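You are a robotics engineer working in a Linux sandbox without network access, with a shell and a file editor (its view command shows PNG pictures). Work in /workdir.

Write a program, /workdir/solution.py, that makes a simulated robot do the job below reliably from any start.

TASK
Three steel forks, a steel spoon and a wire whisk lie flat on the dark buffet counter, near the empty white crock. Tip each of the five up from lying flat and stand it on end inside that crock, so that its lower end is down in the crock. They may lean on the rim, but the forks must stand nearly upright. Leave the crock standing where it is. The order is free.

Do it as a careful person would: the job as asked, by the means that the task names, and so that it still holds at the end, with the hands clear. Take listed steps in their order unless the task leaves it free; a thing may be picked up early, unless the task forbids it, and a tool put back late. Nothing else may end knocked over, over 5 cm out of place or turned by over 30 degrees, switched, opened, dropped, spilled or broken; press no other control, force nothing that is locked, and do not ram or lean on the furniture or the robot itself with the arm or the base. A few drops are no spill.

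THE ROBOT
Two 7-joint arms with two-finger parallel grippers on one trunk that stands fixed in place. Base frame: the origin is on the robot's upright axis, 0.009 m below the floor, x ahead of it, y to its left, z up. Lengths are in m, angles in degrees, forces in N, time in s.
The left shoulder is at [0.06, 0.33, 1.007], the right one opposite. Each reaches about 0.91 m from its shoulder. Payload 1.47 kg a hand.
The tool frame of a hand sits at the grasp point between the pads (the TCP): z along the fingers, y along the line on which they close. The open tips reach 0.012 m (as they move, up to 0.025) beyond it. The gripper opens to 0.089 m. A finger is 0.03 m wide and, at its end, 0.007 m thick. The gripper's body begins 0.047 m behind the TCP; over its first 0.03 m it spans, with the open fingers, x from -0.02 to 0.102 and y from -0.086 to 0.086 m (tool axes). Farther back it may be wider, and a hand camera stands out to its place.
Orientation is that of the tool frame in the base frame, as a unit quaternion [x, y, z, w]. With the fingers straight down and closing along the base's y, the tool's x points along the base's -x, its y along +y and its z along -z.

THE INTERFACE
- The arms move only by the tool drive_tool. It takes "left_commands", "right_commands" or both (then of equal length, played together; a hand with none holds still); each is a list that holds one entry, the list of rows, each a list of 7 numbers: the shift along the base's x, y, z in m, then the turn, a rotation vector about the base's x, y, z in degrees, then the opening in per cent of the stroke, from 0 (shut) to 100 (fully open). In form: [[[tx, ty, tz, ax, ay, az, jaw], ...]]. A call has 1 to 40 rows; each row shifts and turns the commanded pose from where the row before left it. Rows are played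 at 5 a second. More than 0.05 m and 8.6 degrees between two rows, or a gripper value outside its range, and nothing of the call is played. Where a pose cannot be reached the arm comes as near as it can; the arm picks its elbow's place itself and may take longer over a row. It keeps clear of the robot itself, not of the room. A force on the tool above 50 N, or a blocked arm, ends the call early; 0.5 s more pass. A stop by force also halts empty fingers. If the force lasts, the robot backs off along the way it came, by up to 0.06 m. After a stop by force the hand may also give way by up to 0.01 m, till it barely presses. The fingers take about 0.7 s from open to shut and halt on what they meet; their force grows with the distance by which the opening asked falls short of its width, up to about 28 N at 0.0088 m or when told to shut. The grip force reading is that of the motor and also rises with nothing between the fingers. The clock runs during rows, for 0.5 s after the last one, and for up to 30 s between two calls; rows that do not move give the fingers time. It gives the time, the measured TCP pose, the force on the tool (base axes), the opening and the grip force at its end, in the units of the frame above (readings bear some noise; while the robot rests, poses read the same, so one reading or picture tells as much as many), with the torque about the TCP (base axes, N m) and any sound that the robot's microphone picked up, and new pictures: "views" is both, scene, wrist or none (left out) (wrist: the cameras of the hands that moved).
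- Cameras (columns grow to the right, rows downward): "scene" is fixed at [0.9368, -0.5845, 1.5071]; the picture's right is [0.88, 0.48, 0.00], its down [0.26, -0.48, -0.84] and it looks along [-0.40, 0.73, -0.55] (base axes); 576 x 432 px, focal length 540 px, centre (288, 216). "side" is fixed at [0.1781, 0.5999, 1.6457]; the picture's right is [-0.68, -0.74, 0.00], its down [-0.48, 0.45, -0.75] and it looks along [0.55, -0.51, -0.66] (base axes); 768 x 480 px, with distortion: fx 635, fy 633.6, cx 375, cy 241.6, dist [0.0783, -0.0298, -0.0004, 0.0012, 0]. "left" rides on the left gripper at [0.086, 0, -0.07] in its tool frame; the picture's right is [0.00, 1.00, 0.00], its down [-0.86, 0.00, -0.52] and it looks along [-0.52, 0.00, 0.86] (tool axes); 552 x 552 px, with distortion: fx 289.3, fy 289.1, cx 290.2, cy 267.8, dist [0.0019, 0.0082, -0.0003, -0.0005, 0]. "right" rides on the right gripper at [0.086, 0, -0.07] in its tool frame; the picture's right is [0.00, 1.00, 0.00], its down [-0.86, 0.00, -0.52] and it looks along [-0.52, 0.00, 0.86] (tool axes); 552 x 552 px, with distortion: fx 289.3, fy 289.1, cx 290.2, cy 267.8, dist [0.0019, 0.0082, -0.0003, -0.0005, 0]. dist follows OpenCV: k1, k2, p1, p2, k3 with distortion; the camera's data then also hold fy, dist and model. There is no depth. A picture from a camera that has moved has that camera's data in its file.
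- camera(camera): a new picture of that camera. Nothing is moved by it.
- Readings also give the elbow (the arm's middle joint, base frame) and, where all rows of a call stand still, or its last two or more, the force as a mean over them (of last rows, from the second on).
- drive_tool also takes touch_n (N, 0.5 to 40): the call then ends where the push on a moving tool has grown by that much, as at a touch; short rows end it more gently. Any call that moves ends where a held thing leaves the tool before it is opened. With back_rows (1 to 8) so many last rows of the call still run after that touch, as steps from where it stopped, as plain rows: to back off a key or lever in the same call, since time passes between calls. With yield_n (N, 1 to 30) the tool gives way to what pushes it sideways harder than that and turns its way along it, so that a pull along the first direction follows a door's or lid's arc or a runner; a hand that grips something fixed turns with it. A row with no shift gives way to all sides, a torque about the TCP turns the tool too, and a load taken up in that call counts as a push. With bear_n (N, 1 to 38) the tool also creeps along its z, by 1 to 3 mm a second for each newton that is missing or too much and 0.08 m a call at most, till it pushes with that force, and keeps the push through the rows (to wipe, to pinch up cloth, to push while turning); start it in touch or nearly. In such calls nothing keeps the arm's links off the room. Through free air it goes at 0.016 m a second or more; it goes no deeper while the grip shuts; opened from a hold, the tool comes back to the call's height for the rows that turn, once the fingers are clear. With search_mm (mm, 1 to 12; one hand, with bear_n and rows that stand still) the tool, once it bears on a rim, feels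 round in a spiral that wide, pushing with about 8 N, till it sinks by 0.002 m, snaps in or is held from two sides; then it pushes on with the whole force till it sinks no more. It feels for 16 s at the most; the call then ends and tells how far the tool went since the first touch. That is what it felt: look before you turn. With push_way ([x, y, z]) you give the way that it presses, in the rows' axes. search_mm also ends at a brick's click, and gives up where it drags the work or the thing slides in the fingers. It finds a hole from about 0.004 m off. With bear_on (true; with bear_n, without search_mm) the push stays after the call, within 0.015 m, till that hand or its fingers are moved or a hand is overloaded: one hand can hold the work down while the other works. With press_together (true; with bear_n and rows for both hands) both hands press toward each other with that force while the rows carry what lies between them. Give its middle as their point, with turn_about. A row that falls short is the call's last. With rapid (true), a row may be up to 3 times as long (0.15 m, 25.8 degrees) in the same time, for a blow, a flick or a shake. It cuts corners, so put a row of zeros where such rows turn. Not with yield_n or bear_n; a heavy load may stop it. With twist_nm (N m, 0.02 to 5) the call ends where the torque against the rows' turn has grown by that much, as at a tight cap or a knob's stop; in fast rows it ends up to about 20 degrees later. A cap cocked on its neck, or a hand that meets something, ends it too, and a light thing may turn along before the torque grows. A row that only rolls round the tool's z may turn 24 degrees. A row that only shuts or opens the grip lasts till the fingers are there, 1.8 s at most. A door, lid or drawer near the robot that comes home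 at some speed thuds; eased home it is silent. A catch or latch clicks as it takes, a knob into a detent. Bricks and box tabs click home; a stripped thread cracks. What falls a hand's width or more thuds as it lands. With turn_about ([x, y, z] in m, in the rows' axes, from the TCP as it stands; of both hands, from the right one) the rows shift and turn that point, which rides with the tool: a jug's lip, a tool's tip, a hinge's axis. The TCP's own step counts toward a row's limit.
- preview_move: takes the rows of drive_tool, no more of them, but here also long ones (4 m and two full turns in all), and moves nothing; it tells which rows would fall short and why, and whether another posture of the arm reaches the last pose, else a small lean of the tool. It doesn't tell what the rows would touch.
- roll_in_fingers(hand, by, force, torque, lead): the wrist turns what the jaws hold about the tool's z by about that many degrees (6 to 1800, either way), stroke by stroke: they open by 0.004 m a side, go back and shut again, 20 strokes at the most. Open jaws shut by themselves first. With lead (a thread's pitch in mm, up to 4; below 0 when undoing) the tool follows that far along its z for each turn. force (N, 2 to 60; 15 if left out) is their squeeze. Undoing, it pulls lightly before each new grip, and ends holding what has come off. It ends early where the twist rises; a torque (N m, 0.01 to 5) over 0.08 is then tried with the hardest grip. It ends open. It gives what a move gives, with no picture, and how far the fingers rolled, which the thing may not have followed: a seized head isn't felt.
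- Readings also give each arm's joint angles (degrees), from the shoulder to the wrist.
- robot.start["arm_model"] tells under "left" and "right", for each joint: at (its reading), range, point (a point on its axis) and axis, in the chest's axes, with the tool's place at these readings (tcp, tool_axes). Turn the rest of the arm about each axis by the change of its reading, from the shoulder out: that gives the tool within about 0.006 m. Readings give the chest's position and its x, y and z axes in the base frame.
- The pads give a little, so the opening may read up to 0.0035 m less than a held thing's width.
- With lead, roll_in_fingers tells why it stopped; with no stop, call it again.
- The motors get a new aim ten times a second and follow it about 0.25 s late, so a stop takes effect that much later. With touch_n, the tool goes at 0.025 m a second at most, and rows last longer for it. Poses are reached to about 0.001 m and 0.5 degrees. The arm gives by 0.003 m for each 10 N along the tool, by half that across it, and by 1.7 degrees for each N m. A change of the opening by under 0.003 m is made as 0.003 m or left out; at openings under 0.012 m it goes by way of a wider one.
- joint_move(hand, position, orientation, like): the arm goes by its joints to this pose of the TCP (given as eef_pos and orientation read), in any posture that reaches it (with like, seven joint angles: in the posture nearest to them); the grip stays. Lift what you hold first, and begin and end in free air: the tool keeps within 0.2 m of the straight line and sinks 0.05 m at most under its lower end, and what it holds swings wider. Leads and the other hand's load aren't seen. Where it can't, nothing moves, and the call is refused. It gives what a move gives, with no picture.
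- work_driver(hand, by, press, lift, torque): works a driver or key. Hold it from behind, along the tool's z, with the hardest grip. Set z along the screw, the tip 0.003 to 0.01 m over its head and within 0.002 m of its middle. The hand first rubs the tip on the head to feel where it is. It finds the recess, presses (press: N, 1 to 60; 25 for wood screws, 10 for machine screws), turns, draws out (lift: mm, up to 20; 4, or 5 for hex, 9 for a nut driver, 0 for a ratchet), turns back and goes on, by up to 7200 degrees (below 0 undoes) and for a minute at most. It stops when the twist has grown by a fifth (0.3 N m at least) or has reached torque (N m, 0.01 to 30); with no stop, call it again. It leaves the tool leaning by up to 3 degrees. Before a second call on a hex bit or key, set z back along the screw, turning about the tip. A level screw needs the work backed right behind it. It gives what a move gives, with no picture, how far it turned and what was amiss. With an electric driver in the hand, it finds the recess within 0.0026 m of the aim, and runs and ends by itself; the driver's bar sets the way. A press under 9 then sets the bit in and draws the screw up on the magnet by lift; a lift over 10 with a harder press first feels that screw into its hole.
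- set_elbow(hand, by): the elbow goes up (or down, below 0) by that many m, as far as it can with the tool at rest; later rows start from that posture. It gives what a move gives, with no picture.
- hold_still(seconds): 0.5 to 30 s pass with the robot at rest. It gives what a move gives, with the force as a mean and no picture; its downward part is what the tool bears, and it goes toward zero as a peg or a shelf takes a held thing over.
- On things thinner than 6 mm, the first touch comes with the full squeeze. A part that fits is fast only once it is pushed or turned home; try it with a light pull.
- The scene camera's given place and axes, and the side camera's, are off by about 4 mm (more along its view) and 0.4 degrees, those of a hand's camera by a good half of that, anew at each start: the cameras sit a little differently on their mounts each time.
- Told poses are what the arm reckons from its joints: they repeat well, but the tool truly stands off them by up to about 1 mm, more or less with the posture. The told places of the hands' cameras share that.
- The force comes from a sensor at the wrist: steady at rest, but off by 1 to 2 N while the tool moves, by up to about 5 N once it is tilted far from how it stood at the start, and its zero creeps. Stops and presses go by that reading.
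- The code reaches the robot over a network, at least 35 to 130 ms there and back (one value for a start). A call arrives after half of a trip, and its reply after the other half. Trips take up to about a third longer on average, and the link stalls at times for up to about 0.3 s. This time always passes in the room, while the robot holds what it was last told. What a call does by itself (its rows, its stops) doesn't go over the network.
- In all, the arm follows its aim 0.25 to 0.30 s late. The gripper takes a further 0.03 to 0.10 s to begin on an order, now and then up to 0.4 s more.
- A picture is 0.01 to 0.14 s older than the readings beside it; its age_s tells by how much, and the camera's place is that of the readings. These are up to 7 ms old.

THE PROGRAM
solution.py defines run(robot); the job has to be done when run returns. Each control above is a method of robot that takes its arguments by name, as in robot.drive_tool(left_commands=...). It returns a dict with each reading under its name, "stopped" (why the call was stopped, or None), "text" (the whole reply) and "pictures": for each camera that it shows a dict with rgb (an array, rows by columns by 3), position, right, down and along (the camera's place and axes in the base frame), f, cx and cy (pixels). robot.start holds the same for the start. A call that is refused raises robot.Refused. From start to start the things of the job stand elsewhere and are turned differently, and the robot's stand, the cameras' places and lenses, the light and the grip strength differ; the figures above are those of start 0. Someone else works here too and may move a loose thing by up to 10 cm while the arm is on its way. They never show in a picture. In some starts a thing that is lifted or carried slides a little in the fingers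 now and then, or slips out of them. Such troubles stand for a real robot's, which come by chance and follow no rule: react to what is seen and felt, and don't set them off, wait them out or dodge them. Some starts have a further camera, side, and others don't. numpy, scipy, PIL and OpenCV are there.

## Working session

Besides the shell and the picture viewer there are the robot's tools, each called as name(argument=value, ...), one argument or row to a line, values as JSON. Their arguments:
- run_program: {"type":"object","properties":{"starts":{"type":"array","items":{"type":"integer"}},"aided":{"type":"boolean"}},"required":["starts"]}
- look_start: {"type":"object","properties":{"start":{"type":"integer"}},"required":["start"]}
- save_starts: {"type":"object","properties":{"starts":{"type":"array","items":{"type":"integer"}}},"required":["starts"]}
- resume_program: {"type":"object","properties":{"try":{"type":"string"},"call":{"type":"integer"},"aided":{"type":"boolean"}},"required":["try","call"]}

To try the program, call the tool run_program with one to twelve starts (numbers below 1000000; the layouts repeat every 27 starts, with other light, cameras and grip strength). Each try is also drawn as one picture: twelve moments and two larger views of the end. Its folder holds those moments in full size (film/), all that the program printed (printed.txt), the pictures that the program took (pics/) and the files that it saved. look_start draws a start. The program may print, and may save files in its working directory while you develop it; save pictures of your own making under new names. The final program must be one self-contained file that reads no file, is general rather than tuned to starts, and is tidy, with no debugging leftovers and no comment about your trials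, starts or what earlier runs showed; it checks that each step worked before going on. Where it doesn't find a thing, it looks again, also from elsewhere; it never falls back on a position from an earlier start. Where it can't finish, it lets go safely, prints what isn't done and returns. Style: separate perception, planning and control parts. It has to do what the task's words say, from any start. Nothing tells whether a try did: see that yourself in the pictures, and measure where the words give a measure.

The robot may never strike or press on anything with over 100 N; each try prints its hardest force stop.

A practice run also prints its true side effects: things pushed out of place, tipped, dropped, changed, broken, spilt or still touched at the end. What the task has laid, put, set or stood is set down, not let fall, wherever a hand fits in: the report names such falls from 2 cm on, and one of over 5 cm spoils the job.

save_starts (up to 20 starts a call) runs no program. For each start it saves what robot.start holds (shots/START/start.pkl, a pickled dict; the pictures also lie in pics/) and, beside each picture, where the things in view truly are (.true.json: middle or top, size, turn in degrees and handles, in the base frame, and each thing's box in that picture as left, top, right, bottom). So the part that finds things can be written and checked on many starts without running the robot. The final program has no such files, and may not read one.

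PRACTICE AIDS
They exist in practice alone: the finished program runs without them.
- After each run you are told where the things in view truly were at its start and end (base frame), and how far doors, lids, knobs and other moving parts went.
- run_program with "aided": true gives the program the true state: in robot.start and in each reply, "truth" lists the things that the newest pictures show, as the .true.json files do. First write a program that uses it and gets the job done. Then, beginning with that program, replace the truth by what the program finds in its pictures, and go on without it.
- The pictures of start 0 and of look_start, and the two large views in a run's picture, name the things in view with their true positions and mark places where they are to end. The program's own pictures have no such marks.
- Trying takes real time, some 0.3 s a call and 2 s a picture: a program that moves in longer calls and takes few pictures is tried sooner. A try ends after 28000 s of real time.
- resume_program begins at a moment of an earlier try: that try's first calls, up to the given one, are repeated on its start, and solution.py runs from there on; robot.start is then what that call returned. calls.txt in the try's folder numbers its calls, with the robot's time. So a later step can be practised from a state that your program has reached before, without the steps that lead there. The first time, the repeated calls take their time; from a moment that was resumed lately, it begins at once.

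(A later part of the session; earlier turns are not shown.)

```bash
cd /workdir && ls && ls dev && wc -l src/* && cat src/a_head.py src/b_see.py
```

```text
__pycache__
dev
pics
runs
shots
solution.py
src
start0
b.sh
base.py
cam.py
crop.py
crop2.py
e1.py
e2.py
e3.py
e4.py
e5.py
e6.py
ev1.py
ev2.py
g.sh
h.py
kin.py
l.sh
lib0.py
m.png
mont.py
p.sh
p0.py
p1.py
pl.py
prof.py
rp.py
sh.py
src_v1
src_v2
summ.py
t1.py
t2.py
t3.py
v1.py
v2.py
v3.py
v4.py
vl.py
z_log.py
  125 src/a_head.py
  125 src/b_see.py
  193 src/c_find.py
   71 src/e_kin.py
  353 src/f_plan.py
  378 src/g_act.py
 1245 total
"""Stands three forks, a spoon and a whisk on end in the cutlery crock.

One arm finds the things with its hand camera, takes each by the end nearest to it, tips it up
just over the counter and lowers it into the crock until it feels the bottom. The spoon and the
whisk lean on the far rim. The forks go in last, with their feet close to the near wall, which
keeps them nearly upright. Lengths are in m and angles in degrees, joint angles in radians.
"""
import itertools
from collections import Counter
from dataclasses import dataclass, replace

import cv2
import numpy as np
from scipy import ndimage
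from scipy.interpolate import interp1d
from scipy.spatial.distance import cdist
from scipy.spatial.transform import Rotation as Rot, Slerp

# ======================================================================================
# Geometry and the shapes of the things
# ======================================================================================

UP = np.array([0.0, 0.0, 1.0])
CROCK_RADIUS, CROCK_BORE, CROCK_HEIGHT, CROCK_FLOOR = 0.0545, 0.049, 0.135, 0.004


def unit(v):
    return v / np.linalg.norm(v, axis=-1, keepdims=True)


def level(heading):
    """The level unit vector(s) of that heading."""
    a = np.radians(heading)
    return np.stack([np.cos(a), np.sin(a), np.zeros_like(a)], -1)


def heading_of(v):
    return np.degrees(np.arctan2(v[..., 1], v[..., 0]))


def wrap(angle):
    return (angle + 180) % 360 - 180


def spin(axis, angle):
    return Rot.from_rotvec(np.multiply.outer(angle, axis), degrees=True).as_matrix()


def tool_turn(heading, tilt, roll=0.0):
    """Tool axes with the fingers tilted up from straight down; at roll 0 the camera is on top."""
    return spin(UP, heading) @ spin([0, 1, 0], -tilt) @ np.diag([1.0, -1, -1]) @ spin(UP, roll)


@dataclass
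class Pose:
    place: np.ndarray
    turn: np.ndarray

    def __call__(self, points):
        return np.asarray(points) @ self.turn.T + self.place

    def __matmul__(self, other):
        return Pose(self(other.place), self.turn @ other.turn)

    def inverse(self):
        return Pose(-self.place @ self.turn, self.turn.T)

    def moved(self, shift):
        return Pose(self.place + shift, self.turn)

    def twist_to(self, other):
        return Rot.from_matrix(other.turn @ self.turn.T).as_rotvec(degrees=True)


@dataclass(eq=False)
class Shape:
    """A utensil as it lies: x runs from the handle's end to the head, z is up from the counter."""
    name: str
    x: list
    half_widths: list
    heights: list

    def half_width(self, x):
        return np.interp(x, self.x, self.half_widths)

    def slope(self, x):
        return (self.half_width(x + 0.001) - self.half_width(x - 0.001)) / 0.002

    def spine(self, x):
        return np.stack([x, np.zeros_like(x), np.interp(x, self.x, self.heights)], -1)

    def stations(self, count):
        return np.linspace(self.x[0] + 0.002, self.x[-1] - 0.002, count)


FORK = Shape("fork", [-0.085, -0.076, 0.0155, 0.036, 0.052, 0.085],
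             [0.0045, 0.0078, 0.004, 0.010, 0.0117, 0.0112],
             [0.002, 0.002, 0.0125, 0.0055, 0.0025, 0.003])
SPOON = Shape("spoon", [-0.083, -0.073, 0.018, 0.040, 0.047, 0.061, 0.073, 0.081, 0.083],
              [0.0045, 0.008, 0.004, 0.006, 0.0125, 0.0175, 0.0165, 0.0105, 0.007],
              [0.002, 0.003, 0.013, 0.0055, 0.007, 0.007, 0.007, 0.008, 0.008])
WHISK = Shape("whisk", [-0.144, -0.133, -0.019, -0.015, 0.020, 0.060, 0.085, 0.105, 0.125, 0.138, 0.144],
              [0.005, 0.010, 0.010, 0.005, 0.011, 0.022, 0.0265, 0.027, 0.021, 0.012, 0.002],
              [0.009, 0.010, 0.018, 0.018, 0.020, 0.023, 0.025, 0.026, 0.028, 0.029, 0.029])
HANDLE_END = Shape("handle's end", [-0.018, -0.009, 0.018], [0.0045, 0.0078, 0.0067], [0.0, 0.0, 0.003])
WANTED = [SPOON, WHISK, FORK, FORK, FORK]  # in the order in which they go into the crock


@dataclass(eq=False)
class Utensil:
    shape: Shape
    pose: Pose
    score: float = 0.0

    def at(self, x):
        return self.pose(self.shape.spine(x))

    def spine(self, count=15):
        return self.at(self.shape.stations(count))

    def overlap(self, other):
        """The share of its length that runs within the other utensil."""
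        gaps = np.linalg.norm(self.spine()[:, None] - other.spine(40), axis=2)
        return (gaps < other.shape.half_width(other.shape.stations(40)) + 0.005).any(1).mean()

# ======================================================================================
# Perception
# ======================================================================================

class View:
    """One picture with its camera. Steel and white glaze are bright in its darkest colour."""

    def __init__(self, picture, tool=None, opening=None):
        self.origin = np.array(picture["position"], float)
        self.axes = np.array([picture[k] for k in ("right", "down", "along")], float)
        self.focal = np.array([picture["f"], picture.get("fy", picture["f"])])
        self.centre = np.array([picture["cx"], picture["cy"]]) - 0.5
        self.dist = picture.get("dist", np.zeros(5))
        rgb = picture["rgb"].astype(np.float32)
        darkest = rgb.min(2)
        white = rgb[darkest >= np.percentile(darkest, 95)].mean(0)
        self.shine, self.grey = (rgb / white).min(2), (rgb / white).mean(2)
        self.clear = np.ones(darkest.shape, np.uint8)
        if tool is not None:
            self.hide_gripper(tool, opening)
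        self.blurred, self.streaks = {}, {}

    def project(self, points):
        local = (points - self.origin) @ self.axes.T
        x, y = np.clip(np.moveaxis(local[..., :2] / np.maximum(local[..., 2:], 1e-4), -1, 0), -1.3, 1.3)
        k1, k2, p1, p2, k3 = self.dist
        r = x * x + y * y
        gain = 1 + r * (k1 + r * (k2 + r * k3))
        bent = [x * gain + 2 * p1 * x * y + p2 * (r + 2 * x * x),
                y * gain + 2 * p2 * x * y + p1 * (r + 2 * y * y)]
        return np.stack(bent, -1) * self.focal + self.centre

    def hide(self, points):
        """Leaves the outline round these points out of all later readings."""
        cv2.fillConvexPoly(self.clear, cv2.convexHull(self.project(points).round().astype(np.int32)), 0)
        self.blurred, self.streaks = {}, {}

    def hide_gripper(self, tool, opening):
        pad, tip = opening / 2, 0.026 - 1.6 * opening ** 2
        finger = [(pad, tip), (pad + 0.009, tip), (pad + 0.014, tip - 0.02), (pad + 0.014, -0.03), (pad, -0.03)]
        knuckle = [(pad, tip - 0.045), (pad + 0.017, tip - 0.045), (0.055 + pad / 2, -0.056), (pad, -0.06)]
        for side, part in itertools.product((-1, 1), (finger, knuckle)):
            self.hide(tool([(x, side * y, z) for x in (-0.016, 0.016) for y, z in part]))
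        self.clear[int(self.project(tool([0.022, 0, -0.039]))[1]):] = 0

    def read(self, image, pixels):
        """The image's values at these pixels; NaN outside it."""
        flat = pixels.reshape(-1, 2)
        grid = np.pad(flat, ((0, -len(flat) % 1024), (0, 0))).astype(np.float32).reshape(-1, 1024, 2)
        values = cv2.remap(image, grid, None, cv2.INTER_LINEAR, borderValue=np.nan)
        return values.ravel()[:len(flat)].reshape(pixels.shape[:-1])

    def brightness(self, points, blur=0.7):
        """The shine at these places in the room; NaN where they are not seen."""
        if blur not in self.blurred:
            self.blurred[blur] = np.where(self.clear, cv2.GaussianBlur(self.shine, (0, 0), blur), np.nan)
        return self.read(self.blurred[blur], self.project(points))

    def grain(self, points, along, across, blur):
        """From 1 where the picture's streaks run along at these places, to -1 where they run across."""
        if blur not in self.streaks:
            rows, columns = np.gradient(np.log(cv2.GaussianBlur(self.grey, (0, 0), 0.7) + 0.05))
            self.streaks[blur] = [np.where(self.clear, cv2.GaussianBlur(product, (0, 0), blur), np.nan)
                                  for product in (columns * columns, columns * rows, rows * rows)]
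        pixels = self.project(points)
        xx, xy, yy = (self.read(image, pixels) for image in self.streaks[blur])
        changes = []
        for way in (along, across):
            x, y = np.moveaxis(self.project(points + 0.001 * way) - pixels, -1, 0)
            changes.append((xx + 2e-4) * x * x + 2 * xy * x * y + (yy + 2e-4) * y * y + 1e-12)
        return (changes[1] - changes[0]) / (changes[1] + changes[0])


def climb(score, guess, spread, rounds=10, count=160):
    """Cross-entropy search for the parameters of highest score; gives them and their score."""
    random = np.random.default_rng(0)
    best = mean = np.array(guess, float)
    cover = np.diag(np.square(spread))
    for _ in range(rounds):
        trials = np.vstack([best, random.multivariate_normal(mean, cover, count)])
        scores = score(trials)
        elite = trials[np.argsort(-scores)[:count // 8]]
        best, mean, cover = elite[0], elite.mean(0), 0.25 * cover + 0.75 * np.cov(elite.T)
    return best, scores.max()


def crock_contrast(view, bases, gap, count):
    """For each place of the crock's base: how well its white outline shows in the view."""
    away = heading_of(bases - view.origin)[:, None]
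    spread = np.linalg.norm((bases - view.origin)[:, :2], axis=1)[:, None]
    flank = 90 + np.degrees(np.arcsin(np.minimum(1, CROCK_RADIUS / spread)))
    share = np.concatenate([np.linspace(-1, 1, 2 * count), np.ones(count), -np.ones(count)])
    height = np.concatenate([np.ones(2 * count), np.tile(np.linspace(0.2, 0.9, count), 2)])
    outward = level(away + flank * share)
    points = bases[:, None] + CROCK_RADIUS * outward + CROCK_HEIGHT * height[:, None] * UP
    rim = slice(0, 2 * count)
    outward[:, rim] = unit(np.cross(points[:, rim] - view.origin, np.cross(UP, outward[:, rim])))
    step = view.brightness(points - gap * outward) - view.brightness(points + gap * outward)
    return np.nan_to_num(np.tanh(step / 0.4)).mean(1)


def find_crock(views):
    """Searches the space before the robot; gives the middle of the crock's base, or None."""
    bases = np.mgrid[0.4:1.1:0.01, -0.9:0.9:0.01, 0.76:0.95:0.015].reshape(3, -1).T
    ring = np.vstack([0.03 * level(np.arange(0, 360, 60)) + z * UP for z in (0.03, 0.07, 0.11)])
    bases = bases[sum(v.brightness(bases + 0.07 * UP, 2.0) > 0.4 for v in views) >= 2]
    if not len(bases):
        return None

    def shown(bases, gap):
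        return np.array([crock_contrast(v, bases, gap, 5) * (v.brightness(bases[:, None] + ring) > 0.35).mean(1)
                         for v in views])

    guess = bases[np.argmax(shown(bases, 0.012).sum(0))]
    base, _ = climb(lambda b: shown(b, 0.008).sum(0), guess, [0.008] * 3)
    return base if shown(base[None], 0.008).max() > 0.5 else None


def fit_crock(views, base, reach=0.01, rise=1e-6):
    """Refines the crock's place within about that reach and rise; gives it and how well it shows."""
    for gap, spread in ((max(reach / 3, 0.005), [reach, reach, rise]), (0.0015, [0.003, 0.003, rise / 2])):
        base, score = climb(lambda b: sum(crock_contrast(v, b, gap, 15) for v in views), base, spread)
    return base, score / len(views)
```

```bash
cd /workdir && cat src/c_find.py src/e_kin.py
```

```text
CELL = 0.0025


def mean_seen(values, axis=0):
    return np.nansum(values, axis) / np.maximum(np.isfinite(values).sum(axis), 1)


def outline(shape, count):
    """Points on the edge of a fork or spoon, and the outward directions there."""
    x = shape.stations(count)
    points, outward = [], []
    for side in (-1, 1):
        points.append(shape.spine(x) + np.outer(shape.half_width(x), [0, side, 0]))
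        outward.append(unit(np.outer(-shape.slope(x), [1, 0, 0]) + [0, side, 0]))
        end = side * shape.x[-1]
        points.append(shape.spine(end) + np.outer([-0.85, -0.28, 0.28, 0.85], [0, shape.half_width(end), 0]))
        outward.append(np.tile([side, 0, 0], (4, 1)))
    return np.vstack(points), np.vstack(outward)


def flatware_likeness(shape, views, places, turns, coarse, either_way=False):
    """For each pose: how clearly the outline shows, as brighter than the ground or either way."""
    points, outward = outline(shape, 30)
    gap, blur = (0.003, 1.5) if coarse else (0.001, 0.7)
    inner, outer = (places[:, None] + (points + g * outward) @ turns.transpose(0, 2, 1) for g in (-gap, gap))
    steps = np.array([np.log((v.brightness(inner, blur) + 0.1) / (v.brightness(outer, blur) + 0.1)) for v in views])
    seen = np.maximum(np.isfinite(steps).any(0).sum(1), 0.7 * len(points))
    return mean_seen(np.tanh((np.abs(steps) if either_way else steps) / 0.6)).sum(1) / seen


def whisk_probes():
    """Stations along the whisk, offsets across it, the directions of the grain there, and weights."""
    def patch(x, shares, weight, fan=0, margin=0.0, angle=0.0):
        x, share = (a.ravel() for a in np.meshgrid(x, shares))
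        return [x, share * (WHISK.half_width(x) + margin),
                angle + fan * np.degrees(np.arctan(share * WHISK.slope(x))), np.full(len(x), weight / len(x))]

    handle, wires = np.linspace(-0.127, -0.027, 10), np.linspace(-0.005, 0.14, 20)
    return np.hstack([patch(handle, [-0.9, -0.3, 0.3, 0.9], 0.4),
                      patch(handle, [-1, 1], -0.4, margin=0.008),
                      patch([-0.133, -0.018, 0.141], [-0.5, 0.5], 0.06, angle=90),
                      patch(wires, [-0.95, -0.6, 0.6, 0.95], 1.3, fan=1),
                      patch(wires, [-0.95, -0.6, 0.6, 0.95], -0.8, fan=-1),  # a straight edge does not fan out
                      patch(wires, [-1, 1], -0.5, fan=1, margin=0.008)])


def whisk_likeness(views, places, turns, coarse):
    """For each pose: how well the pictures' grain follows the handle and wires, and only them."""
    x, offset, angle, weight = whisk_probes()
    cos, sin, _ = level(angle).T[..., None]
    spine, axis = places[:, None] + WHISK.spine(x) @ turns.transpose(0, 2, 1), turns[:, None, :, 0]
    grains = []
    for view in views:
        sideways = unit(np.cross(axis, places[:, None] - view.origin))
        grains.append(view.grain(spine + offset[:, None] * sideways, cos * axis + sin * sideways,
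                                 cos * sideways - sin * axis, 3.0 if coarse else 1.5))
    return mean_seen(np.array(grains)) @ weight


def fit_utensil(guess, views, spread, pivot=0.0, either_way=False):
    """Refines a pose by shifts and turns of about that spread, in its own axes at that station."""
    shape, centre = guess.shape, guess.shape.spine(pivot)

    def poses(changes):
        turns = guess.pose.turn @ Rot.from_rotvec(changes[:, 3:], degrees=True).as_matrix()
        return guess.pose(centre + changes[:, :3]) - turns @ centre, turns

    def likeness(steps, coarse):
        if shape is WHISK:
            return whisk_likeness(views, *poses(steps * spread), coarse)
        return flatware_likeness(shape, views, *poses(steps * spread), coarse, either_way)

    best = np.zeros(6)
    for coarse, width in ((True, 1.0), (False, 0.3)):
        best, _ = climb(lambda s: likeness(s, coarse) - 0.004 * (s ** 2).sum(1), best, [width] * 6, 7)
    places, turns = poses(best[None] * spread)
    return Utensil(shape, Pose(places[0], turns[0]), likeness(best[None], shape is not WHISK)[0])


def scan(shape, grid, plans, probes, weights):
    """Slides and turns probes over plans of the counter; gives the poses of highest weighted sum."""
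    half = int(np.abs(probes).max() / CELL) + 5
    axes = unit(np.array([grid[1, 0], grid[0, 1]]) - grid[0, 0])
    headings, scores = np.arange(0, 360, 4.0), []
    for heading in headings:
        cells = tuple((axes @ spin(UP, heading) @ probes.T / CELL).round().astype(int) + half)
        scores.append(0)
        for plan, weight in zip(plans, weights(heading)):
            kernel = np.zeros((2 * half + 1,) * 2, np.float32)
            np.add.at(kernel, cells, weight)
            scores[-1] += cv2.filter2D(plan.astype(np.float32), -1, kernel, borderType=cv2.BORDER_CONSTANT)
    top, which = np.max(scores, 0), np.argmax(scores, 0)
    peaks = sorted(zip(*np.nonzero(top == ndimage.maximum_filter(top, 7))), key=lambda cell: -top[cell])
    return distinct(Utensil(shape, Pose(grid[p], spin(UP, headings[which[p]])), top[p]) for p in peaks[:60])


def distinct(utensils):
    """Of utensils that lie in one place, keeps the one that shows best."""
    kept = []
    for utensil in sorted(utensils, key=lambda u: -u.score):
        if all(utensil.overlap(other) < 0.35 for other in kept):
            kept.append(utensil)
    return kept


def plan_grid(middle, heading, near, far, half_width):
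    """Places on the counter in rows across that heading."""
    return middle + np.moveaxis(np.mgrid[near:far:CELL, -half_width:half_width:CELL], 0, -1) @ spin(UP, heading).T[:2]


def plan_grain(views, grid):
    """The grain at these places, along the base's x and along its diagonal."""
    return [mean_seen(np.array([v.grain(grid, level(a), level(a + 90), 2.0) for v in views])) for a in (0.0, 45.0)]


def find_counter(views, crock):
    """The pose of the counter's front edge before the crock; its x points into the counter."""
    edges = []
    for heading in heading_of(crock) + np.arange(-36, 37, 1.5):
        grid = plan_grid(crock, heading, -0.4, -0.12, 0.3)[:, ::4]
        grains = [v.grain(grid, level(heading + 90), level(heading), 1.5) for v in views]
        streaks = np.nan_to_num(np.fmin.reduce(grains)).mean(1)
        edges.append((streaks.max(), Pose(grid[streaks.argmax()].mean(0), spin(UP, heading))))
    return max(edges, key=lambda edge: edge[0])[1]


LYING = np.array([0.008, 0.003, 0.003, 0, 0, 3])


def search_grid(counter):
    return plan_grid(counter.place, heading_of(counter.turn[:, 0]), -0.06, 0.44, 0.55)


def on_counter(utensil, counter):
    return counter.inverse()(utensil.pose.place)[0] > 0.005


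def find_flatware(views, counter):
    """What looks like a fork or spoon lying on the counter, the clearest first."""
    grid = search_grid(counter)
    dimmest = np.fmin.reduce([v.brightness(grid + 0.006 * UP) for v in views])  # glare is not in all views
    points, outward = outline(FORK, 30)
    seeds = scan(FORK, grid, [np.nan_to_num(np.log((dimmest + 0.1) / 0.3))],
                 np.vstack([points - 0.003 * outward, points + 0.005 * outward]),
                 lambda heading: [np.repeat([1, -1], len(points)) / len(points)])
    seeds = [seed for seed in seeds if seed.score > 0.3 and on_counter(seed, counter)][:7]
    return distinct(fit_utensil(Utensil(shape, seed.pose @ Pose(np.zeros(3), spin(UP, way))), views, LYING * 1.5)
                    for seed in seeds for shape in (FORK, SPOON) for way in (0, 180))


def find_whisk(views, counter):
    """What looks like the whisk lying on the counter, the clearest first."""
    grid = search_grid(counter)
    x, offset, angle, weight = whisk_probes()
    seeds = scan(WHISK, grid, plan_grain(views, grid + 0.02 * UP), np.column_stack([x, offset, 0 * x]),
                 lambda heading: level(2 * (heading + angle)).T * weight)
    return distinct(fit_utensil(seed, views, LYING) for seed in seeds[:4] if on_counter(seed, counter))


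def find_utensils(views, counter, known, missing):
    """Those of the missing utensils that lie on the counter; one that is known may show less clearly."""
    found = [fit_utensil(utensil, views, LYING) for utensil in known]
    for utensil in found:
        utensil.score += 0.12 * (utensil.score < 0.6)
    found += find_flatware(views, counter) + (find_whisk(views, counter) if WHISK in missing else [])
    whisks = distinct(u for u in found if u.shape is WHISK and u.score > 0.58)[:missing.count(WHISK)]
    flatware = distinct(u for u in found if u.shape is not WHISK and u.score > 0.6
                        and all(u.overlap(whisk) < 0.35 for whisk in whisks))
    for utensil in found:
        utensil.pose.place[2] = counter.place[2]
    return whisks + flatware[:len(missing) - missing.count(WHISK)]


def fit_hanging_whisk(whisk, views, station):
    """The whisk as it hangs from the fingers at that station, where it may have swung."""
    pivot = WHISK.spine(station)
    guesses = [Utensil(WHISK, whisk.pose @ Pose(pivot - turn @ pivot, turn)) for turn in spin([0, 1, 0], [0, -10, -20, 8])]
    return max((fit_utensil(guess, views, np.array([0.004, 0.002, 0.002, 0, 4, 2]), station) for guess in guesses),
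               key=lambda seen: seen.score - np.linalg.norm(whisk.pose.twist_to(seen.pose)) / 300)


def find_standing(expected, views):
    """The utensil as it stands in the crock, or None if it does not show near that pose."""
    shape = expected.shape
    if shape is WHISK:
        seen = fit_utensil(expected, views, np.array([0.002, 0.004, 0.004, 0, 4, 4]), shape.x[0])
        return seen if seen.score > 0.3 else None
    end = Pose(shape.spine(shape.x[0]) - HANDLE_END.spine(HANDLE_END.x[0]), np.eye(3))
    seen = fit_utensil(Utensil(HANDLE_END, expected.pose @ end), views, np.array([0.003, 0.005, 0.003, 12, 0, 2]),
                       either_way=True)
    return replace(expected, score=seen.score) if seen.score > 0.25 else None


# ======================================================================================
# Planning
# ======================================================================================

class Kinematics:
    """Forward and inverse kinematics of one arm, for many postures at once (radians)."""

    def __init__(self, start, side):
        model = start["arm_model"][side]
        chest, axes = np.array(start["chest position"]), np.array(start["chest axes"])
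        self.at = np.radians(model["at"])
        low, high = np.array(model["range"]).T
        self.low = np.radians(np.maximum(low + 10, [-180, -180, -180, -180, -115, -52, -180]))
        self.high = np.radians(np.minimum(high - 10, [180, 180, 180, 180, 115, 180, 180]))
        self.points = chest + np.array(model["point"]) @ axes
        self.axes = np.array(model["axis"]) @ axes
        self.axes /= np.linalg.norm(self.axes, axis=1, keepdims=True)
        self.tcp = chest + np.array(model["tcp"]) @ axes
        self.tool = Rot.from_matrix((np.array(model["tool_axes"]) @ axes).T).as_matrix()
        self.shoulder = self.points[0]
        self.cross = np.array([np.cross(np.eye(3), a) for a in self.axes])

    def forward(self, q):
        """TCP places, tool axes, joint places and joint axes for the postures q (n x 7)."""
        turn, shift = np.tile(np.eye(3), (len(q), 1, 1)), np.zeros((len(q), 3))
        points, axes = [], []
        for point, axis, k, angle in zip(self.points, self.axes, self.cross, (q - self.at).T):
            points.append(turn @ point + shift)
            axes.append(turn @ axis)
            angle = angle[:, None, None]
            turn = turn @ (np.eye(3) + np.sin(angle) * k + (1 - np.cos(angle)) * (k @ k))
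            shift = points[-1] - turn @ point
        return turn @ self.tcp + shift, turn @ self.tool, np.stack(points, 1), np.stack(axes, 1)

    def descend(self, q, place, turn, steps, relax=0.0, lever=0.25):
        """Damped least squares toward a pose; relax draws the elbow up, lever weighs the turn."""
        for step in range(steps + 1):
            tcp, tool, points, axes = self.forward(q)
            twist = Rot.from_matrix(turn @ tool.transpose(0, 2, 1)).as_rotvec()
            error = np.hstack([place - tcp, lever * twist])
            if step == steps:
                return q, np.linalg.norm(error, axis=1)
            jac = np.concatenate([np.cross(axes, tcp[:, None] - points), lever * axes], 2)
            wish = -relax * (step < steps - 6) * self.strain_slope(q)
            rest = error - np.einsum("nji,nj->ni", jac, wish)
            normal = jac.transpose(0, 2, 1) @ jac + 2e-4 * np.eye(6)
            change = wish + (jac @ np.linalg.solve(normal, rest[..., None]))[..., 0]
            change /= np.maximum(1, np.abs(change).max(1, keepdims=True) / 0.4)
            q = np.clip(q + change, self.low, self.high)

    EASE = np.array([0.0, 0.0, 0.6, 0.0, 0.25, 0.0, 0.0])

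    def overshoot(self, q):
        return q - np.clip(q, self.low + 0.3, self.high - 0.3)

    def strain(self, q):
        return (self.EASE * q**2 + 4 * self.overshoot(q)**2).sum(-1)

    def strain_slope(self, q):
        return self.EASE * q + 4 * self.overshoot(q)

    def postures(self, place, turn):
        """Postures that reach the pose, the easiest first."""
        d = place - self.shoulder
        heading = np.arctan2(d[1], d[0]) * np.sign(self.axes[0][2])
        seeds = np.array([[heading, 0.3, 0, 1.8, q5, 0.5, q7] for q5 in (-1, 0, 1) for q7 in (-2.2, 0, 2.2)])
        q, error = self.descend(seeds, place, turn, 40, 0.3)
        q = q[error < 5e-4]
        return q[np.argsort(self.strain(q))]
```

```bash
cd /workdir && cat src/f_plan.py
```

```text
def hand_balls(opening):
    """The gripper as rows of x, y, z and radius in the tool's axes."""
    pad, tip = opening / 2, 0.025 - 1.6 * opening ** 2
    balls = [(0.09, 0, -0.08, 0.026), (0.06, 0, -0.115, 0.02), (-0.043, 0, -0.098, 0.023)]
    balls += [(0, 0, z, 0.042) for z in (-0.11, -0.15, -0.19, -0.23, -0.27)]
    for side in (-1, 1):
        balls += [(x, side * (pad + 0.004), tip - 0.004, 0.004) for x in (-0.011, 0, 0.011)]
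        balls += [(x, side * (pad + 0.006), z, 0.006) for x in (-0.009, 0.009) for z in (0.006, -0.01)]
        balls += [(0, side * (pad + 0.016), -0.03, 0.016), (0, side * (0.035 + pad / 2), -0.055, 0.02),
                  (0, side * 0.02, -0.075, 0.034)]
    return np.array(balls)


def utensil_balls(utensil):
    """The utensil as rows of x, y, z and radius."""
    if utensil.shape is WHISK:
        x = WHISK.stations(24)
        return np.column_stack([utensil.at(x), WHISK.half_width(x)])
    points = utensil.pose(outline(utensil.shape, 20)[0])
    return np.column_stack([points, np.full(len(points), 0.0015)])


def carried(balls, pose):
    return np.column_stack([pose(balls[:, :3]), balls[:, 3]])


@dataclass
class Scene:
    """What is known of the room. Whatever is on the counter behind the crock counts as a wall."""
    counter: Pose
    crock: np.ndarray
    lying: list
    standing: list
    idle_hand: np.ndarray

    def gap(self, balls, lying=True, give=0.0):
        """The least gap between these balls and the things of the scene; utensils may give a little."""
        centres, radii = balls[:, :3], balls[:, 3]
        x, y, z = ((centres - self.crock) @ self.counter.turn).T
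        beside = np.maximum(np.hypot(x, y) - CROCK_RADIUS, CROCK_BORE - np.hypot(x, y))
        gaps = [np.hypot(beside.clip(0), (z - CROCK_HEIGHT).clip(0)), np.where(z > 0.1, 0.125 - x, 1)]
        others = np.vstack([self.idle_hand] + [utensil_balls(u) for u in self.standing + self.lying * lying])
        gaps.append((cdist(centres, others[:, :3]) - others[:, 3]).min(1) + give)
        return (np.min(gaps + [z] * lying, 0) - radii).min()


@dataclass
class Grasp:
    tool: Pose  # where the fingers shut
    held: Utensil  # in the tool's axes
    station: float  # where along the utensil the fingers hold it
    opening: float
    grounded: bool = False  # the fingertips shut along the counter
    posture: np.ndarray = None  # with the tool at HOVER above its pose

    @property
    def foot(self):
        """The station of the end that goes down."""
        return self.held.shape.x[0 if self.held.shape is WHISK else -1]

    @property
    def width(self):
        return 2 * self.held.shape.half_width(self.station)

    @property
    def by_wires(self):
        return self.held.shape is WHISK and self.station > 0

    @property
    def slack(self):
        """How much wider the fingers open to let go in the crock."""
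        return 0.025 if self.by_wires else 0.007

    def balls(self):
        return np.vstack([hand_balls(self.width), utensil_balls(self.held)])


@dataclass
class Insertion:
    way_in: list  # tool poses from above the rim to the crock's floor
    way_over: list  # from there toward the rim
    way_out: list
    standing: Utensil  # as it comes to rest
    posture: np.ndarray  # at the first pose
    cost: float


HOVER = 0.06
SAME_POSTURE = 2.0  # no joint differs by more between postures with the wrist wound the same way
FINGER_CORNER = np.array([-0.015, 0.0, 0.024])
BRINK = -0.045  # the station of a fork or spoon that is laid on the counter's edge
# Where on the rim each kind leans, by choice: bearings from the far side toward the left.
RESTS = {SPOON: (-45, -65, -25, 60, -110, 180), WHISK: (45, 65, 20, 0, -45),
         FORK: (125, -125, 180, 137, -137, 170, -170, 112, -112, 155, -155)}
# How far from there its foot is set.
RUNS = {SPOON: 0.027, WHISK: 0.039, FORK: 0.023}


class Planner:
    """Chooses grasps, places in the crock and ways between them that one arm can do."""

    def __init__(self, kinematics, scene):
        self.arm, self.scene = kinematics, scene
        self.random, self.variety = np.random.default_rng(0), 0.0

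    @property
    def outward(self):
        return heading_of(self.scene.crock - self.arm.shoulder)

    def ranked(self, choices):
        """Orders pairs of cost and choice; with some variety a choice that failed is not repeated."""
        return [choice for _, choice in sorted(choices, key=lambda c: c[0] + self.variety * self.random.random())]

    def posture_for(self, poses, near, within=np.inf):
        """A posture for the first pose from which the arm can follow the others, or None."""
        first = self.arm.postures(poses[0].place, poses[0].turn)
        first = first[np.abs(first - near).max(1) < within]
        q, cost = first, self.arm.strain(first) + 0.1 * ((first - near) ** 2).sum(1)
        for pose in poses[1:] if len(first) else []:
            after, error = self.arm.descend(q, pose.place, pose.turn, 15)
            q, cost = after, cost + np.where(error < 5e-4, self.arm.strain(after) / len(poses), np.inf)
        return first[cost.argmin()] if np.isfinite(cost).any() else None

    def tip_grasps(self, utensil, ways, tilts, stations):
        """The fingertips go down to the counter on both sides of the utensil; first choices first."""
        for way, tilt, skew, station in itertools.product(ways, tilts, (0, -15, 15, -30, 30), stations):
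            heading = heading_of(utensil.pose.turn[:, 0]) + way
            spot = utensil.pose([station, 0, -FINGER_CORNER[0] * np.sin(np.radians(tilt))])
            square, tool = (Pose(spot - FINGER_CORNER[2] * turn[:, 2], turn)
                            for turn in (tool_turn(heading, tilt), tool_turn(heading + skew, tilt)))
            opening = 2 * utensil.shape.half_width(station) + 0.021 + abs(skew) / 2000
            cost = abs(wrap(heading - self.outward)) / 120 + tilts.index(tilt) / 3 + abs(skew) / 8
            yield (cost + 2 * stations.index(station),
                   Grasp(tool, Utensil(utensil.shape, square.inverse() @ utensil.pose), station, opening, True))

    def middle_grasps(self, utensil):
        """Grasps near the point of balance, where forks and spoons also arch up from the counter."""
        stations = (-0.05, -0.08) if utensil.shape is WHISK else (-0.002, 0.018)
        return self.tip_grasps(utensil, (0, 180), (0, 20, 35, 50), stations)

    def handle_grasps(self, utensil):
        """The pads take the whole end of a handle that stands out over the counter's edge."""
        station = utensil.shape.x[0] + 0.011
        for tilt in (45, 38, 30):
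            turn = tool_turn(heading_of(utensil.pose.turn[:, 0]), tilt)
            tool = Pose(utensil.pose([station, 0, -0.01]) - turn @ FINGER_CORNER, turn)
            yield -tilt / 10, Grasp(tool, Utensil(utensil.shape, tool.inverse() @ utensil.pose), station, 0.036)

    def whisk_grasps(self, whisk):
        """The fingers slant onto the top of the handle from over the wires, or take the cone of wires."""
        yield from self.tip_grasps(whisk, (180,), (35, 28, 45), (-0.025,))
        axis = whisk.pose.turn[:, 0]
        for tilt, cant, station in itertools.product(range(-20, 31, 10), (0, -8, 8, -15, 15), (0.04, 0.07)):
            turn = spin(axis, cant) @ tool_turn(heading_of(axis), tilt)
            tool = Pose(whisk.at(station) - 0.008 * turn[:, 2], turn)
            opening = 2 * WHISK.half_width(station + 0.015) + 0.02
            balls = carried(hand_balls(opening), tool)
            tool = tool.moved(max(0, whisk.pose.place[2] - (balls[:, 2] - balls[:, 3]).min()) * UP)
            cost = abs(wrap(heading_of(axis) - self.outward)) / 90 + abs(tilt) / 20 + abs(cant) / 8 + station / 0.03
            yield cost, Grasp(tool, Utensil(WHISK, tool.inverse() @ whisk.pose), station, opening)

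    def around(self, utensil):
        """The scene with every other utensil as an obstacle, even close to the counter."""
        others = [u for u in self.scene.standing + self.scene.lying if u is not utensil]
        return replace(self.scene, lying=[], standing=others)

    def doable(self, choices, utensil, near):
        """Those of the grasps that the open hand can come down to, the best first."""
        for grasp in self.ranked(choices):
            poses = [grasp.tool.moved(HOVER * UP), grasp.tool]
            if all(self.around(utensil).gap(carried(hand_balls(grasp.opening), p), False) > 0.001 for p in poses):
                grasp.posture = self.posture_for(poses, near)
                if grasp.posture is not None:
                    yield grasp

    def overhangs(self, utensil):
        """Whether the handle stands out far enough for the fingers to pass the counter's edge."""
        end, brink = self.scene.counter.inverse()(utensil.at(np.array([utensil.shape.x[0], BRINK])))[:, 0]
        return end < -0.028 and brink - end > 0.03

    def end_grasp(self, utensil, near, pose=None):
        """The best grasp to stand the utensil in the crock with, as it lies or from that pose; or None."""
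        laid = Utensil(utensil.shape, pose or utensil.pose)
        if laid.shape is not WHISK and not self.overhangs(laid):
            return None
        choices = self.whisk_grasps(laid) if laid.shape is WHISK else self.handle_grasps(laid)
        plans = ((self.insertion(grasp, grasp.posture), grasp) for grasp in self.doable(choices, utensil, near))
        found = list(itertools.islice((pair for pair in plans if pair[0]), 1 if laid.shape is WHISK else 3))
        return min(found, key=lambda pair: pair[0].cost)[1] if found else None

    def brink_poses(self, utensil):
        """Places for a fork or spoon with its handle out over the counter's edge."""
        counter = self.scene.counter
        for left, swing in itertools.product(np.arange(-0.18, 0.31, 0.02), (0, -15, 15)):
            turn = spin(UP, swing) @ counter.turn
            pose = Pose(counter([0, left, 0]) - BRINK * turn[:, 0], turn)
            yield np.linalg.norm(pose.place - utensil.pose.place) / 0.05 + abs(left) / 0.15 + abs(swing) / 15, pose

    def lengthwise_poses(self, whisk):
        """Places for the whisk at which it points toward the arm or away from it."""
        counter = self.scene.counter
        for inland, left, swing in itertools.product((0.13, 0.16), (0.14, 0.18, 0.22, 0.26), (0, 25, -25, 180, 155, -155)):
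            pose = Pose(counter([inland, left, 0]), spin(UP, swing) @ counter.turn)
            yield np.linalg.norm(pose.place - whisk.pose.place) / 0.05 + abs(whisk.pose.twist_to(pose)[2]) / 40, pose

    def handier_poses(self, utensil):
        """Places on the counter that are nearer to the arm than where the utensil lies."""
        reach = np.linalg.norm(utensil.pose.place - self.arm.shoulder)
        for inland, left in itertools.product((0.005, 0.045), np.arange(-0.15, 0.28, 0.03)):
            place = self.scene.counter([utensil.shape.x[-1] + inland, left, 0])
            if np.linalg.norm(place - self.arm.shoulder) < reach - 0.03:
                yield np.linalg.norm(place - self.arm.shoulder) / 0.03, Pose(place, utensil.pose.turn)

    def transfer(self, utensil, near):
        """The grasps with which the utensil is taken up and laid where its end is easier to take, or None."""
        grasps = list(itertools.islice(self.doable(self.middle_grasps(utensil), utensil, near), 6))
        ready = self.lengthwise_poses(utensil) if utensil.shape is WHISK else self.brink_poses(utensil)
        for choices, final in ((ready, True), (self.handier_poses(utensil), False)):
            for pose in self.ranked(choices):
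                if self.around(utensil).gap(utensil_balls(Utensil(utensil.shape, pose)), False) < 0.02:
                    continue
                for grasp in grasps:
                    laid = replace(grasp, tool=pose @ grasp.held.pose.inverse())
                    if any(self.doable([(0, laid)], utensil, grasp.posture)):
                        if not final or self.end_grasp(utensil, laid.posture, pose):
                            return grasp, laid
                        break
        return None

    def next_step(self, near):
        """The utensil to take next, its grasp and, unless it goes into the crock, where to lay it; or None."""
        lying = self.ranked((WANTED.index(u.shape) * 5 - self.overhangs(u), u) for u in self.scene.lying)
        due = [u for u in lying if u.shape is lying[0].shape]
        in_the_way = [u for u in lying if u not in due and u.shape is not WHISK and not self.overhangs(u)]
        for to_stand, to_move in ((due, due + in_the_way), (lying, [])):
            for utensil in to_stand:
                grasp = self.end_grasp(utensil, near)
                if grasp:
                    return utensil, grasp, None
            for utensil in to_move:
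                grasps = self.transfer(utensil, near)
                if grasps:
                    return utensil, *grasps
        return None

    @staticmethod
    def upright(grasp, foot, heading, toward=0.0, lean=0.0):
        """The tool's pose with the utensil on that foot, leaning that way, and the fingers on that heading."""
        low, high = grasp.held.at(grasp.foot), grasp.held.at(-grasp.foot)
        turn = Rot.align_vectors([UP, level(heading)], [unit(high - low), UP], [1e4, 1])[0].as_matrix()
        turn = spin(level(toward + 90), lean) @ turn
        return Pose(foot - turn @ low, turn)

    def resting_lean(self, grasp, foot, heading, toward):
        """How far the utensil leans that way until it touches the crock's wall."""
        balls = carried(utensil_balls(grasp.held), self.upright(grasp, np.zeros(3), heading))
        leans = np.arange(0, 40, 0.25)
        x, y, z = (balls[:, :3] @ spin(level(toward + 90), -leans) + foot - self.scene.crock).T
        touching = (np.hypot(x, y) + balls[:, 3:] > CROCK_BORE) & (z < CROCK_HEIGHT + 0.004)
        return leans[touching.any(0).argmax()]

    def stances(self, grasp):
        """Ways for the held utensil to stand: its foot, the fingers' heading, the way it leans, the
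        share of that lean through which the fingers guide it, and how far others may have to give."""
        shape = grasp.held.shape
        face = heading_of((self.upright(grasp, np.zeros(3), 0) @ grasp.held.pose).turn[:, 2])
        for (rank, bearing), heading in itertools.product(enumerate(RESTS[shape]), range(-50, 51, 10)):
            askew = 0 if shape is WHISK else wrap(2 * (heading + face - bearing)) / 2
            toward = self.outward + bearing + askew * (shape is FORK)  # a fork tips over the line of its tines
            foot = self.at_crock(*CROCK_BORE * level(bearing)[:2], CROCK_FLOOR)
            foot = foot - (RUNS[shape] + 0.007 * abs(np.tan(np.radians(toward - self.outward - bearing)))) * level(toward)
            for guided, give in itertools.product((0.75, 0.33 if shape is WHISK else 0.55), (0, 0.004, 0.008)):
                cost = rank + abs(askew) / 20 + abs(heading) / 30 + 3 * (1 - guided) + give / 0.0005
                if abs(askew) <= 40:
                    yield cost, (cost, foot, self.outward + heading, toward, guided, give)

    def insertion(self, grasp, near, within=np.inf):
        """The best way to stand the held utensil in a free place in the crock, or None."""
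        def clear(balls, poses, margin):
            return all(self.scene.gap(carried(balls, pose), False, give) > margin for pose in poses)

        out_of_reach = set()
        for cost, foot, heading, toward, guided, give in self.ranked(self.stances(grasp)):
            lean = self.resting_lean(grasp, foot, heading, toward)
            way_over = [self.upright(grasp, foot, heading, toward, share * guided * lean) for share in (0.3, 0.65, 1)]
            back = way_over[-1].moved(-0.06 * way_over[-1].turn[:, 2])
            way_out = [back, back.moved(0.04 * UP - 0.04 * level(self.outward))]
            if not (clear(utensil_balls(grasp.held), way_over, 0.001)
                    and clear(hand_balls(grasp.width + grasp.slack), way_over[-1:] + way_out, 0.003)):
                continue
            for tilt_back in (0, 8, 16):
                way_in = [self.upright(grasp, foot + (CROCK_HEIGHT + 0.01) * UP, heading, self.outward, -tilt_back),
                          self.upright(grasp, foot + 0.06 * UP, heading), way_over[0].moved(0.012 * UP), way_over[0]]
                if (*foot, heading, tilt_back) not in out_of_reach and clear(grasp.balls(), way_in, 0.002):
                    posture = self.posture_for(way_in + way_over[-1:] + way_out, near, within)
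                    if posture is not None:
                        self.dbg = np.round([heading_of(foot + 0.02 * level(toward) - self.scene.crock) - self.outward, heading - self.outward, lean, 100 * guided, tilt_back, 1e3 * give]).astype(int).tolist()
                        rest = self.upright(grasp, foot, heading, toward, lean) @ grasp.held.pose
                        return Insertion(way_in, way_over[1:], way_out, Utensil(grasp.held.shape, rest), posture, cost)
                    out_of_reach.add((*foot, heading, tilt_back))
        return None

    def at_crock(self, ahead, left, up):
        return self.scene.crock + spin(UP, self.outward) @ [ahead, left, up]

    def tipping_poses(self, grasp, heading):
        """Poses with the held utensil on end just over the counter, near where it lay."""
        middle = grasp.tool(grasp.held.pose.place)
        if grasp.by_wires:  # the counter bears the handle meanwhile, or it would turn in the fingers
            return [self.upright(grasp, middle + 0.004 * UP - back * level(self.outward), heading, heading, lean)
                    for lean in (15, 30) for back in (0.02, 0.06, -0.02, 0.1)]
        left = (middle - self.scene.crock) @ level(self.outward + 90)
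        return [self.upright(grasp, self.at_crock(ahead, side, up), heading)
                for up in (0.03, 0.075) for ahead in (-0.12, -0.16) for side in (np.clip(left, -0.08, 0.15), -0.08)]

    def peering_poses(self, left):
        """Poses from which the hand's camera looks over the rim into the crock."""
        return [Pose(self.at_crock(ahead, left, up), tool_turn(self.outward - 200 * left, tilt))
                for ahead in (-0.14, -0.18) for up in (0.22, 0.27) for tilt in (55, 45)]

    def routes(self, start, goal, balls):
        """Lists of tool poses that lead from one posture to another without touching anything.

        The joints turn evenly while the middle of the hand's load goes straight and its lowest
        point changes height evenly; where that is blocked the way bulges up, aside or toward the robot.
        """
        def swept(q):
            tcp, tool, joints, _ = self.arm.forward(q)
            forearm = np.linspace(joints[:, 3], joints[:, 5], 5, axis=1)
            return tcp, tool, tcp[:, None] + balls[:, :3] @ tool.transpose(0, 2, 1), forearm

        def gaps(q):
            radii = np.append(balls[:, 3], [0.06] * 5)
            return [self.scene.gap(np.column_stack([c, radii])) for c in np.concatenate(swept(q)[2:], 1)]

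        def anchors(centres):
            return np.column_stack([centres[..., :2].mean(1), (centres[..., 2] - balls[:, 3]).min(1)])

        share = np.linspace(0, 1, 25)[:, None]
        needed = min(0.012, *gaps(np.array([start, goal]))) - 0.003
        bulges = itertools.product((0, -0.05, -0.1, -0.16), (0, 0.06, -0.06, 0.12, -0.12), (0, 0.03, 0.08, 0.15))
        for bulge in sorted(bulges, key=np.linalg.norm):
            q = start + share * (goal - start)
            first, last = anchors(swept(q)[2])[[0, -1]]
            wanted = first + share * (last - first)
            wanted += np.sin(np.pi * share) * (spin(UP, self.outward) @ bulge)
            for _ in range(3):
                tcp, tool, centres, _ = swept(q)
                q[1:-1] = self.arm.descend(q, tcp + wanted - anchors(centres), tool, 4, lever=0.05)[0][1:-1]
            if min(gaps(q)) > needed:
                yield [Pose(*pose) for pose in zip(*swept(q[1:])[:2])]
```

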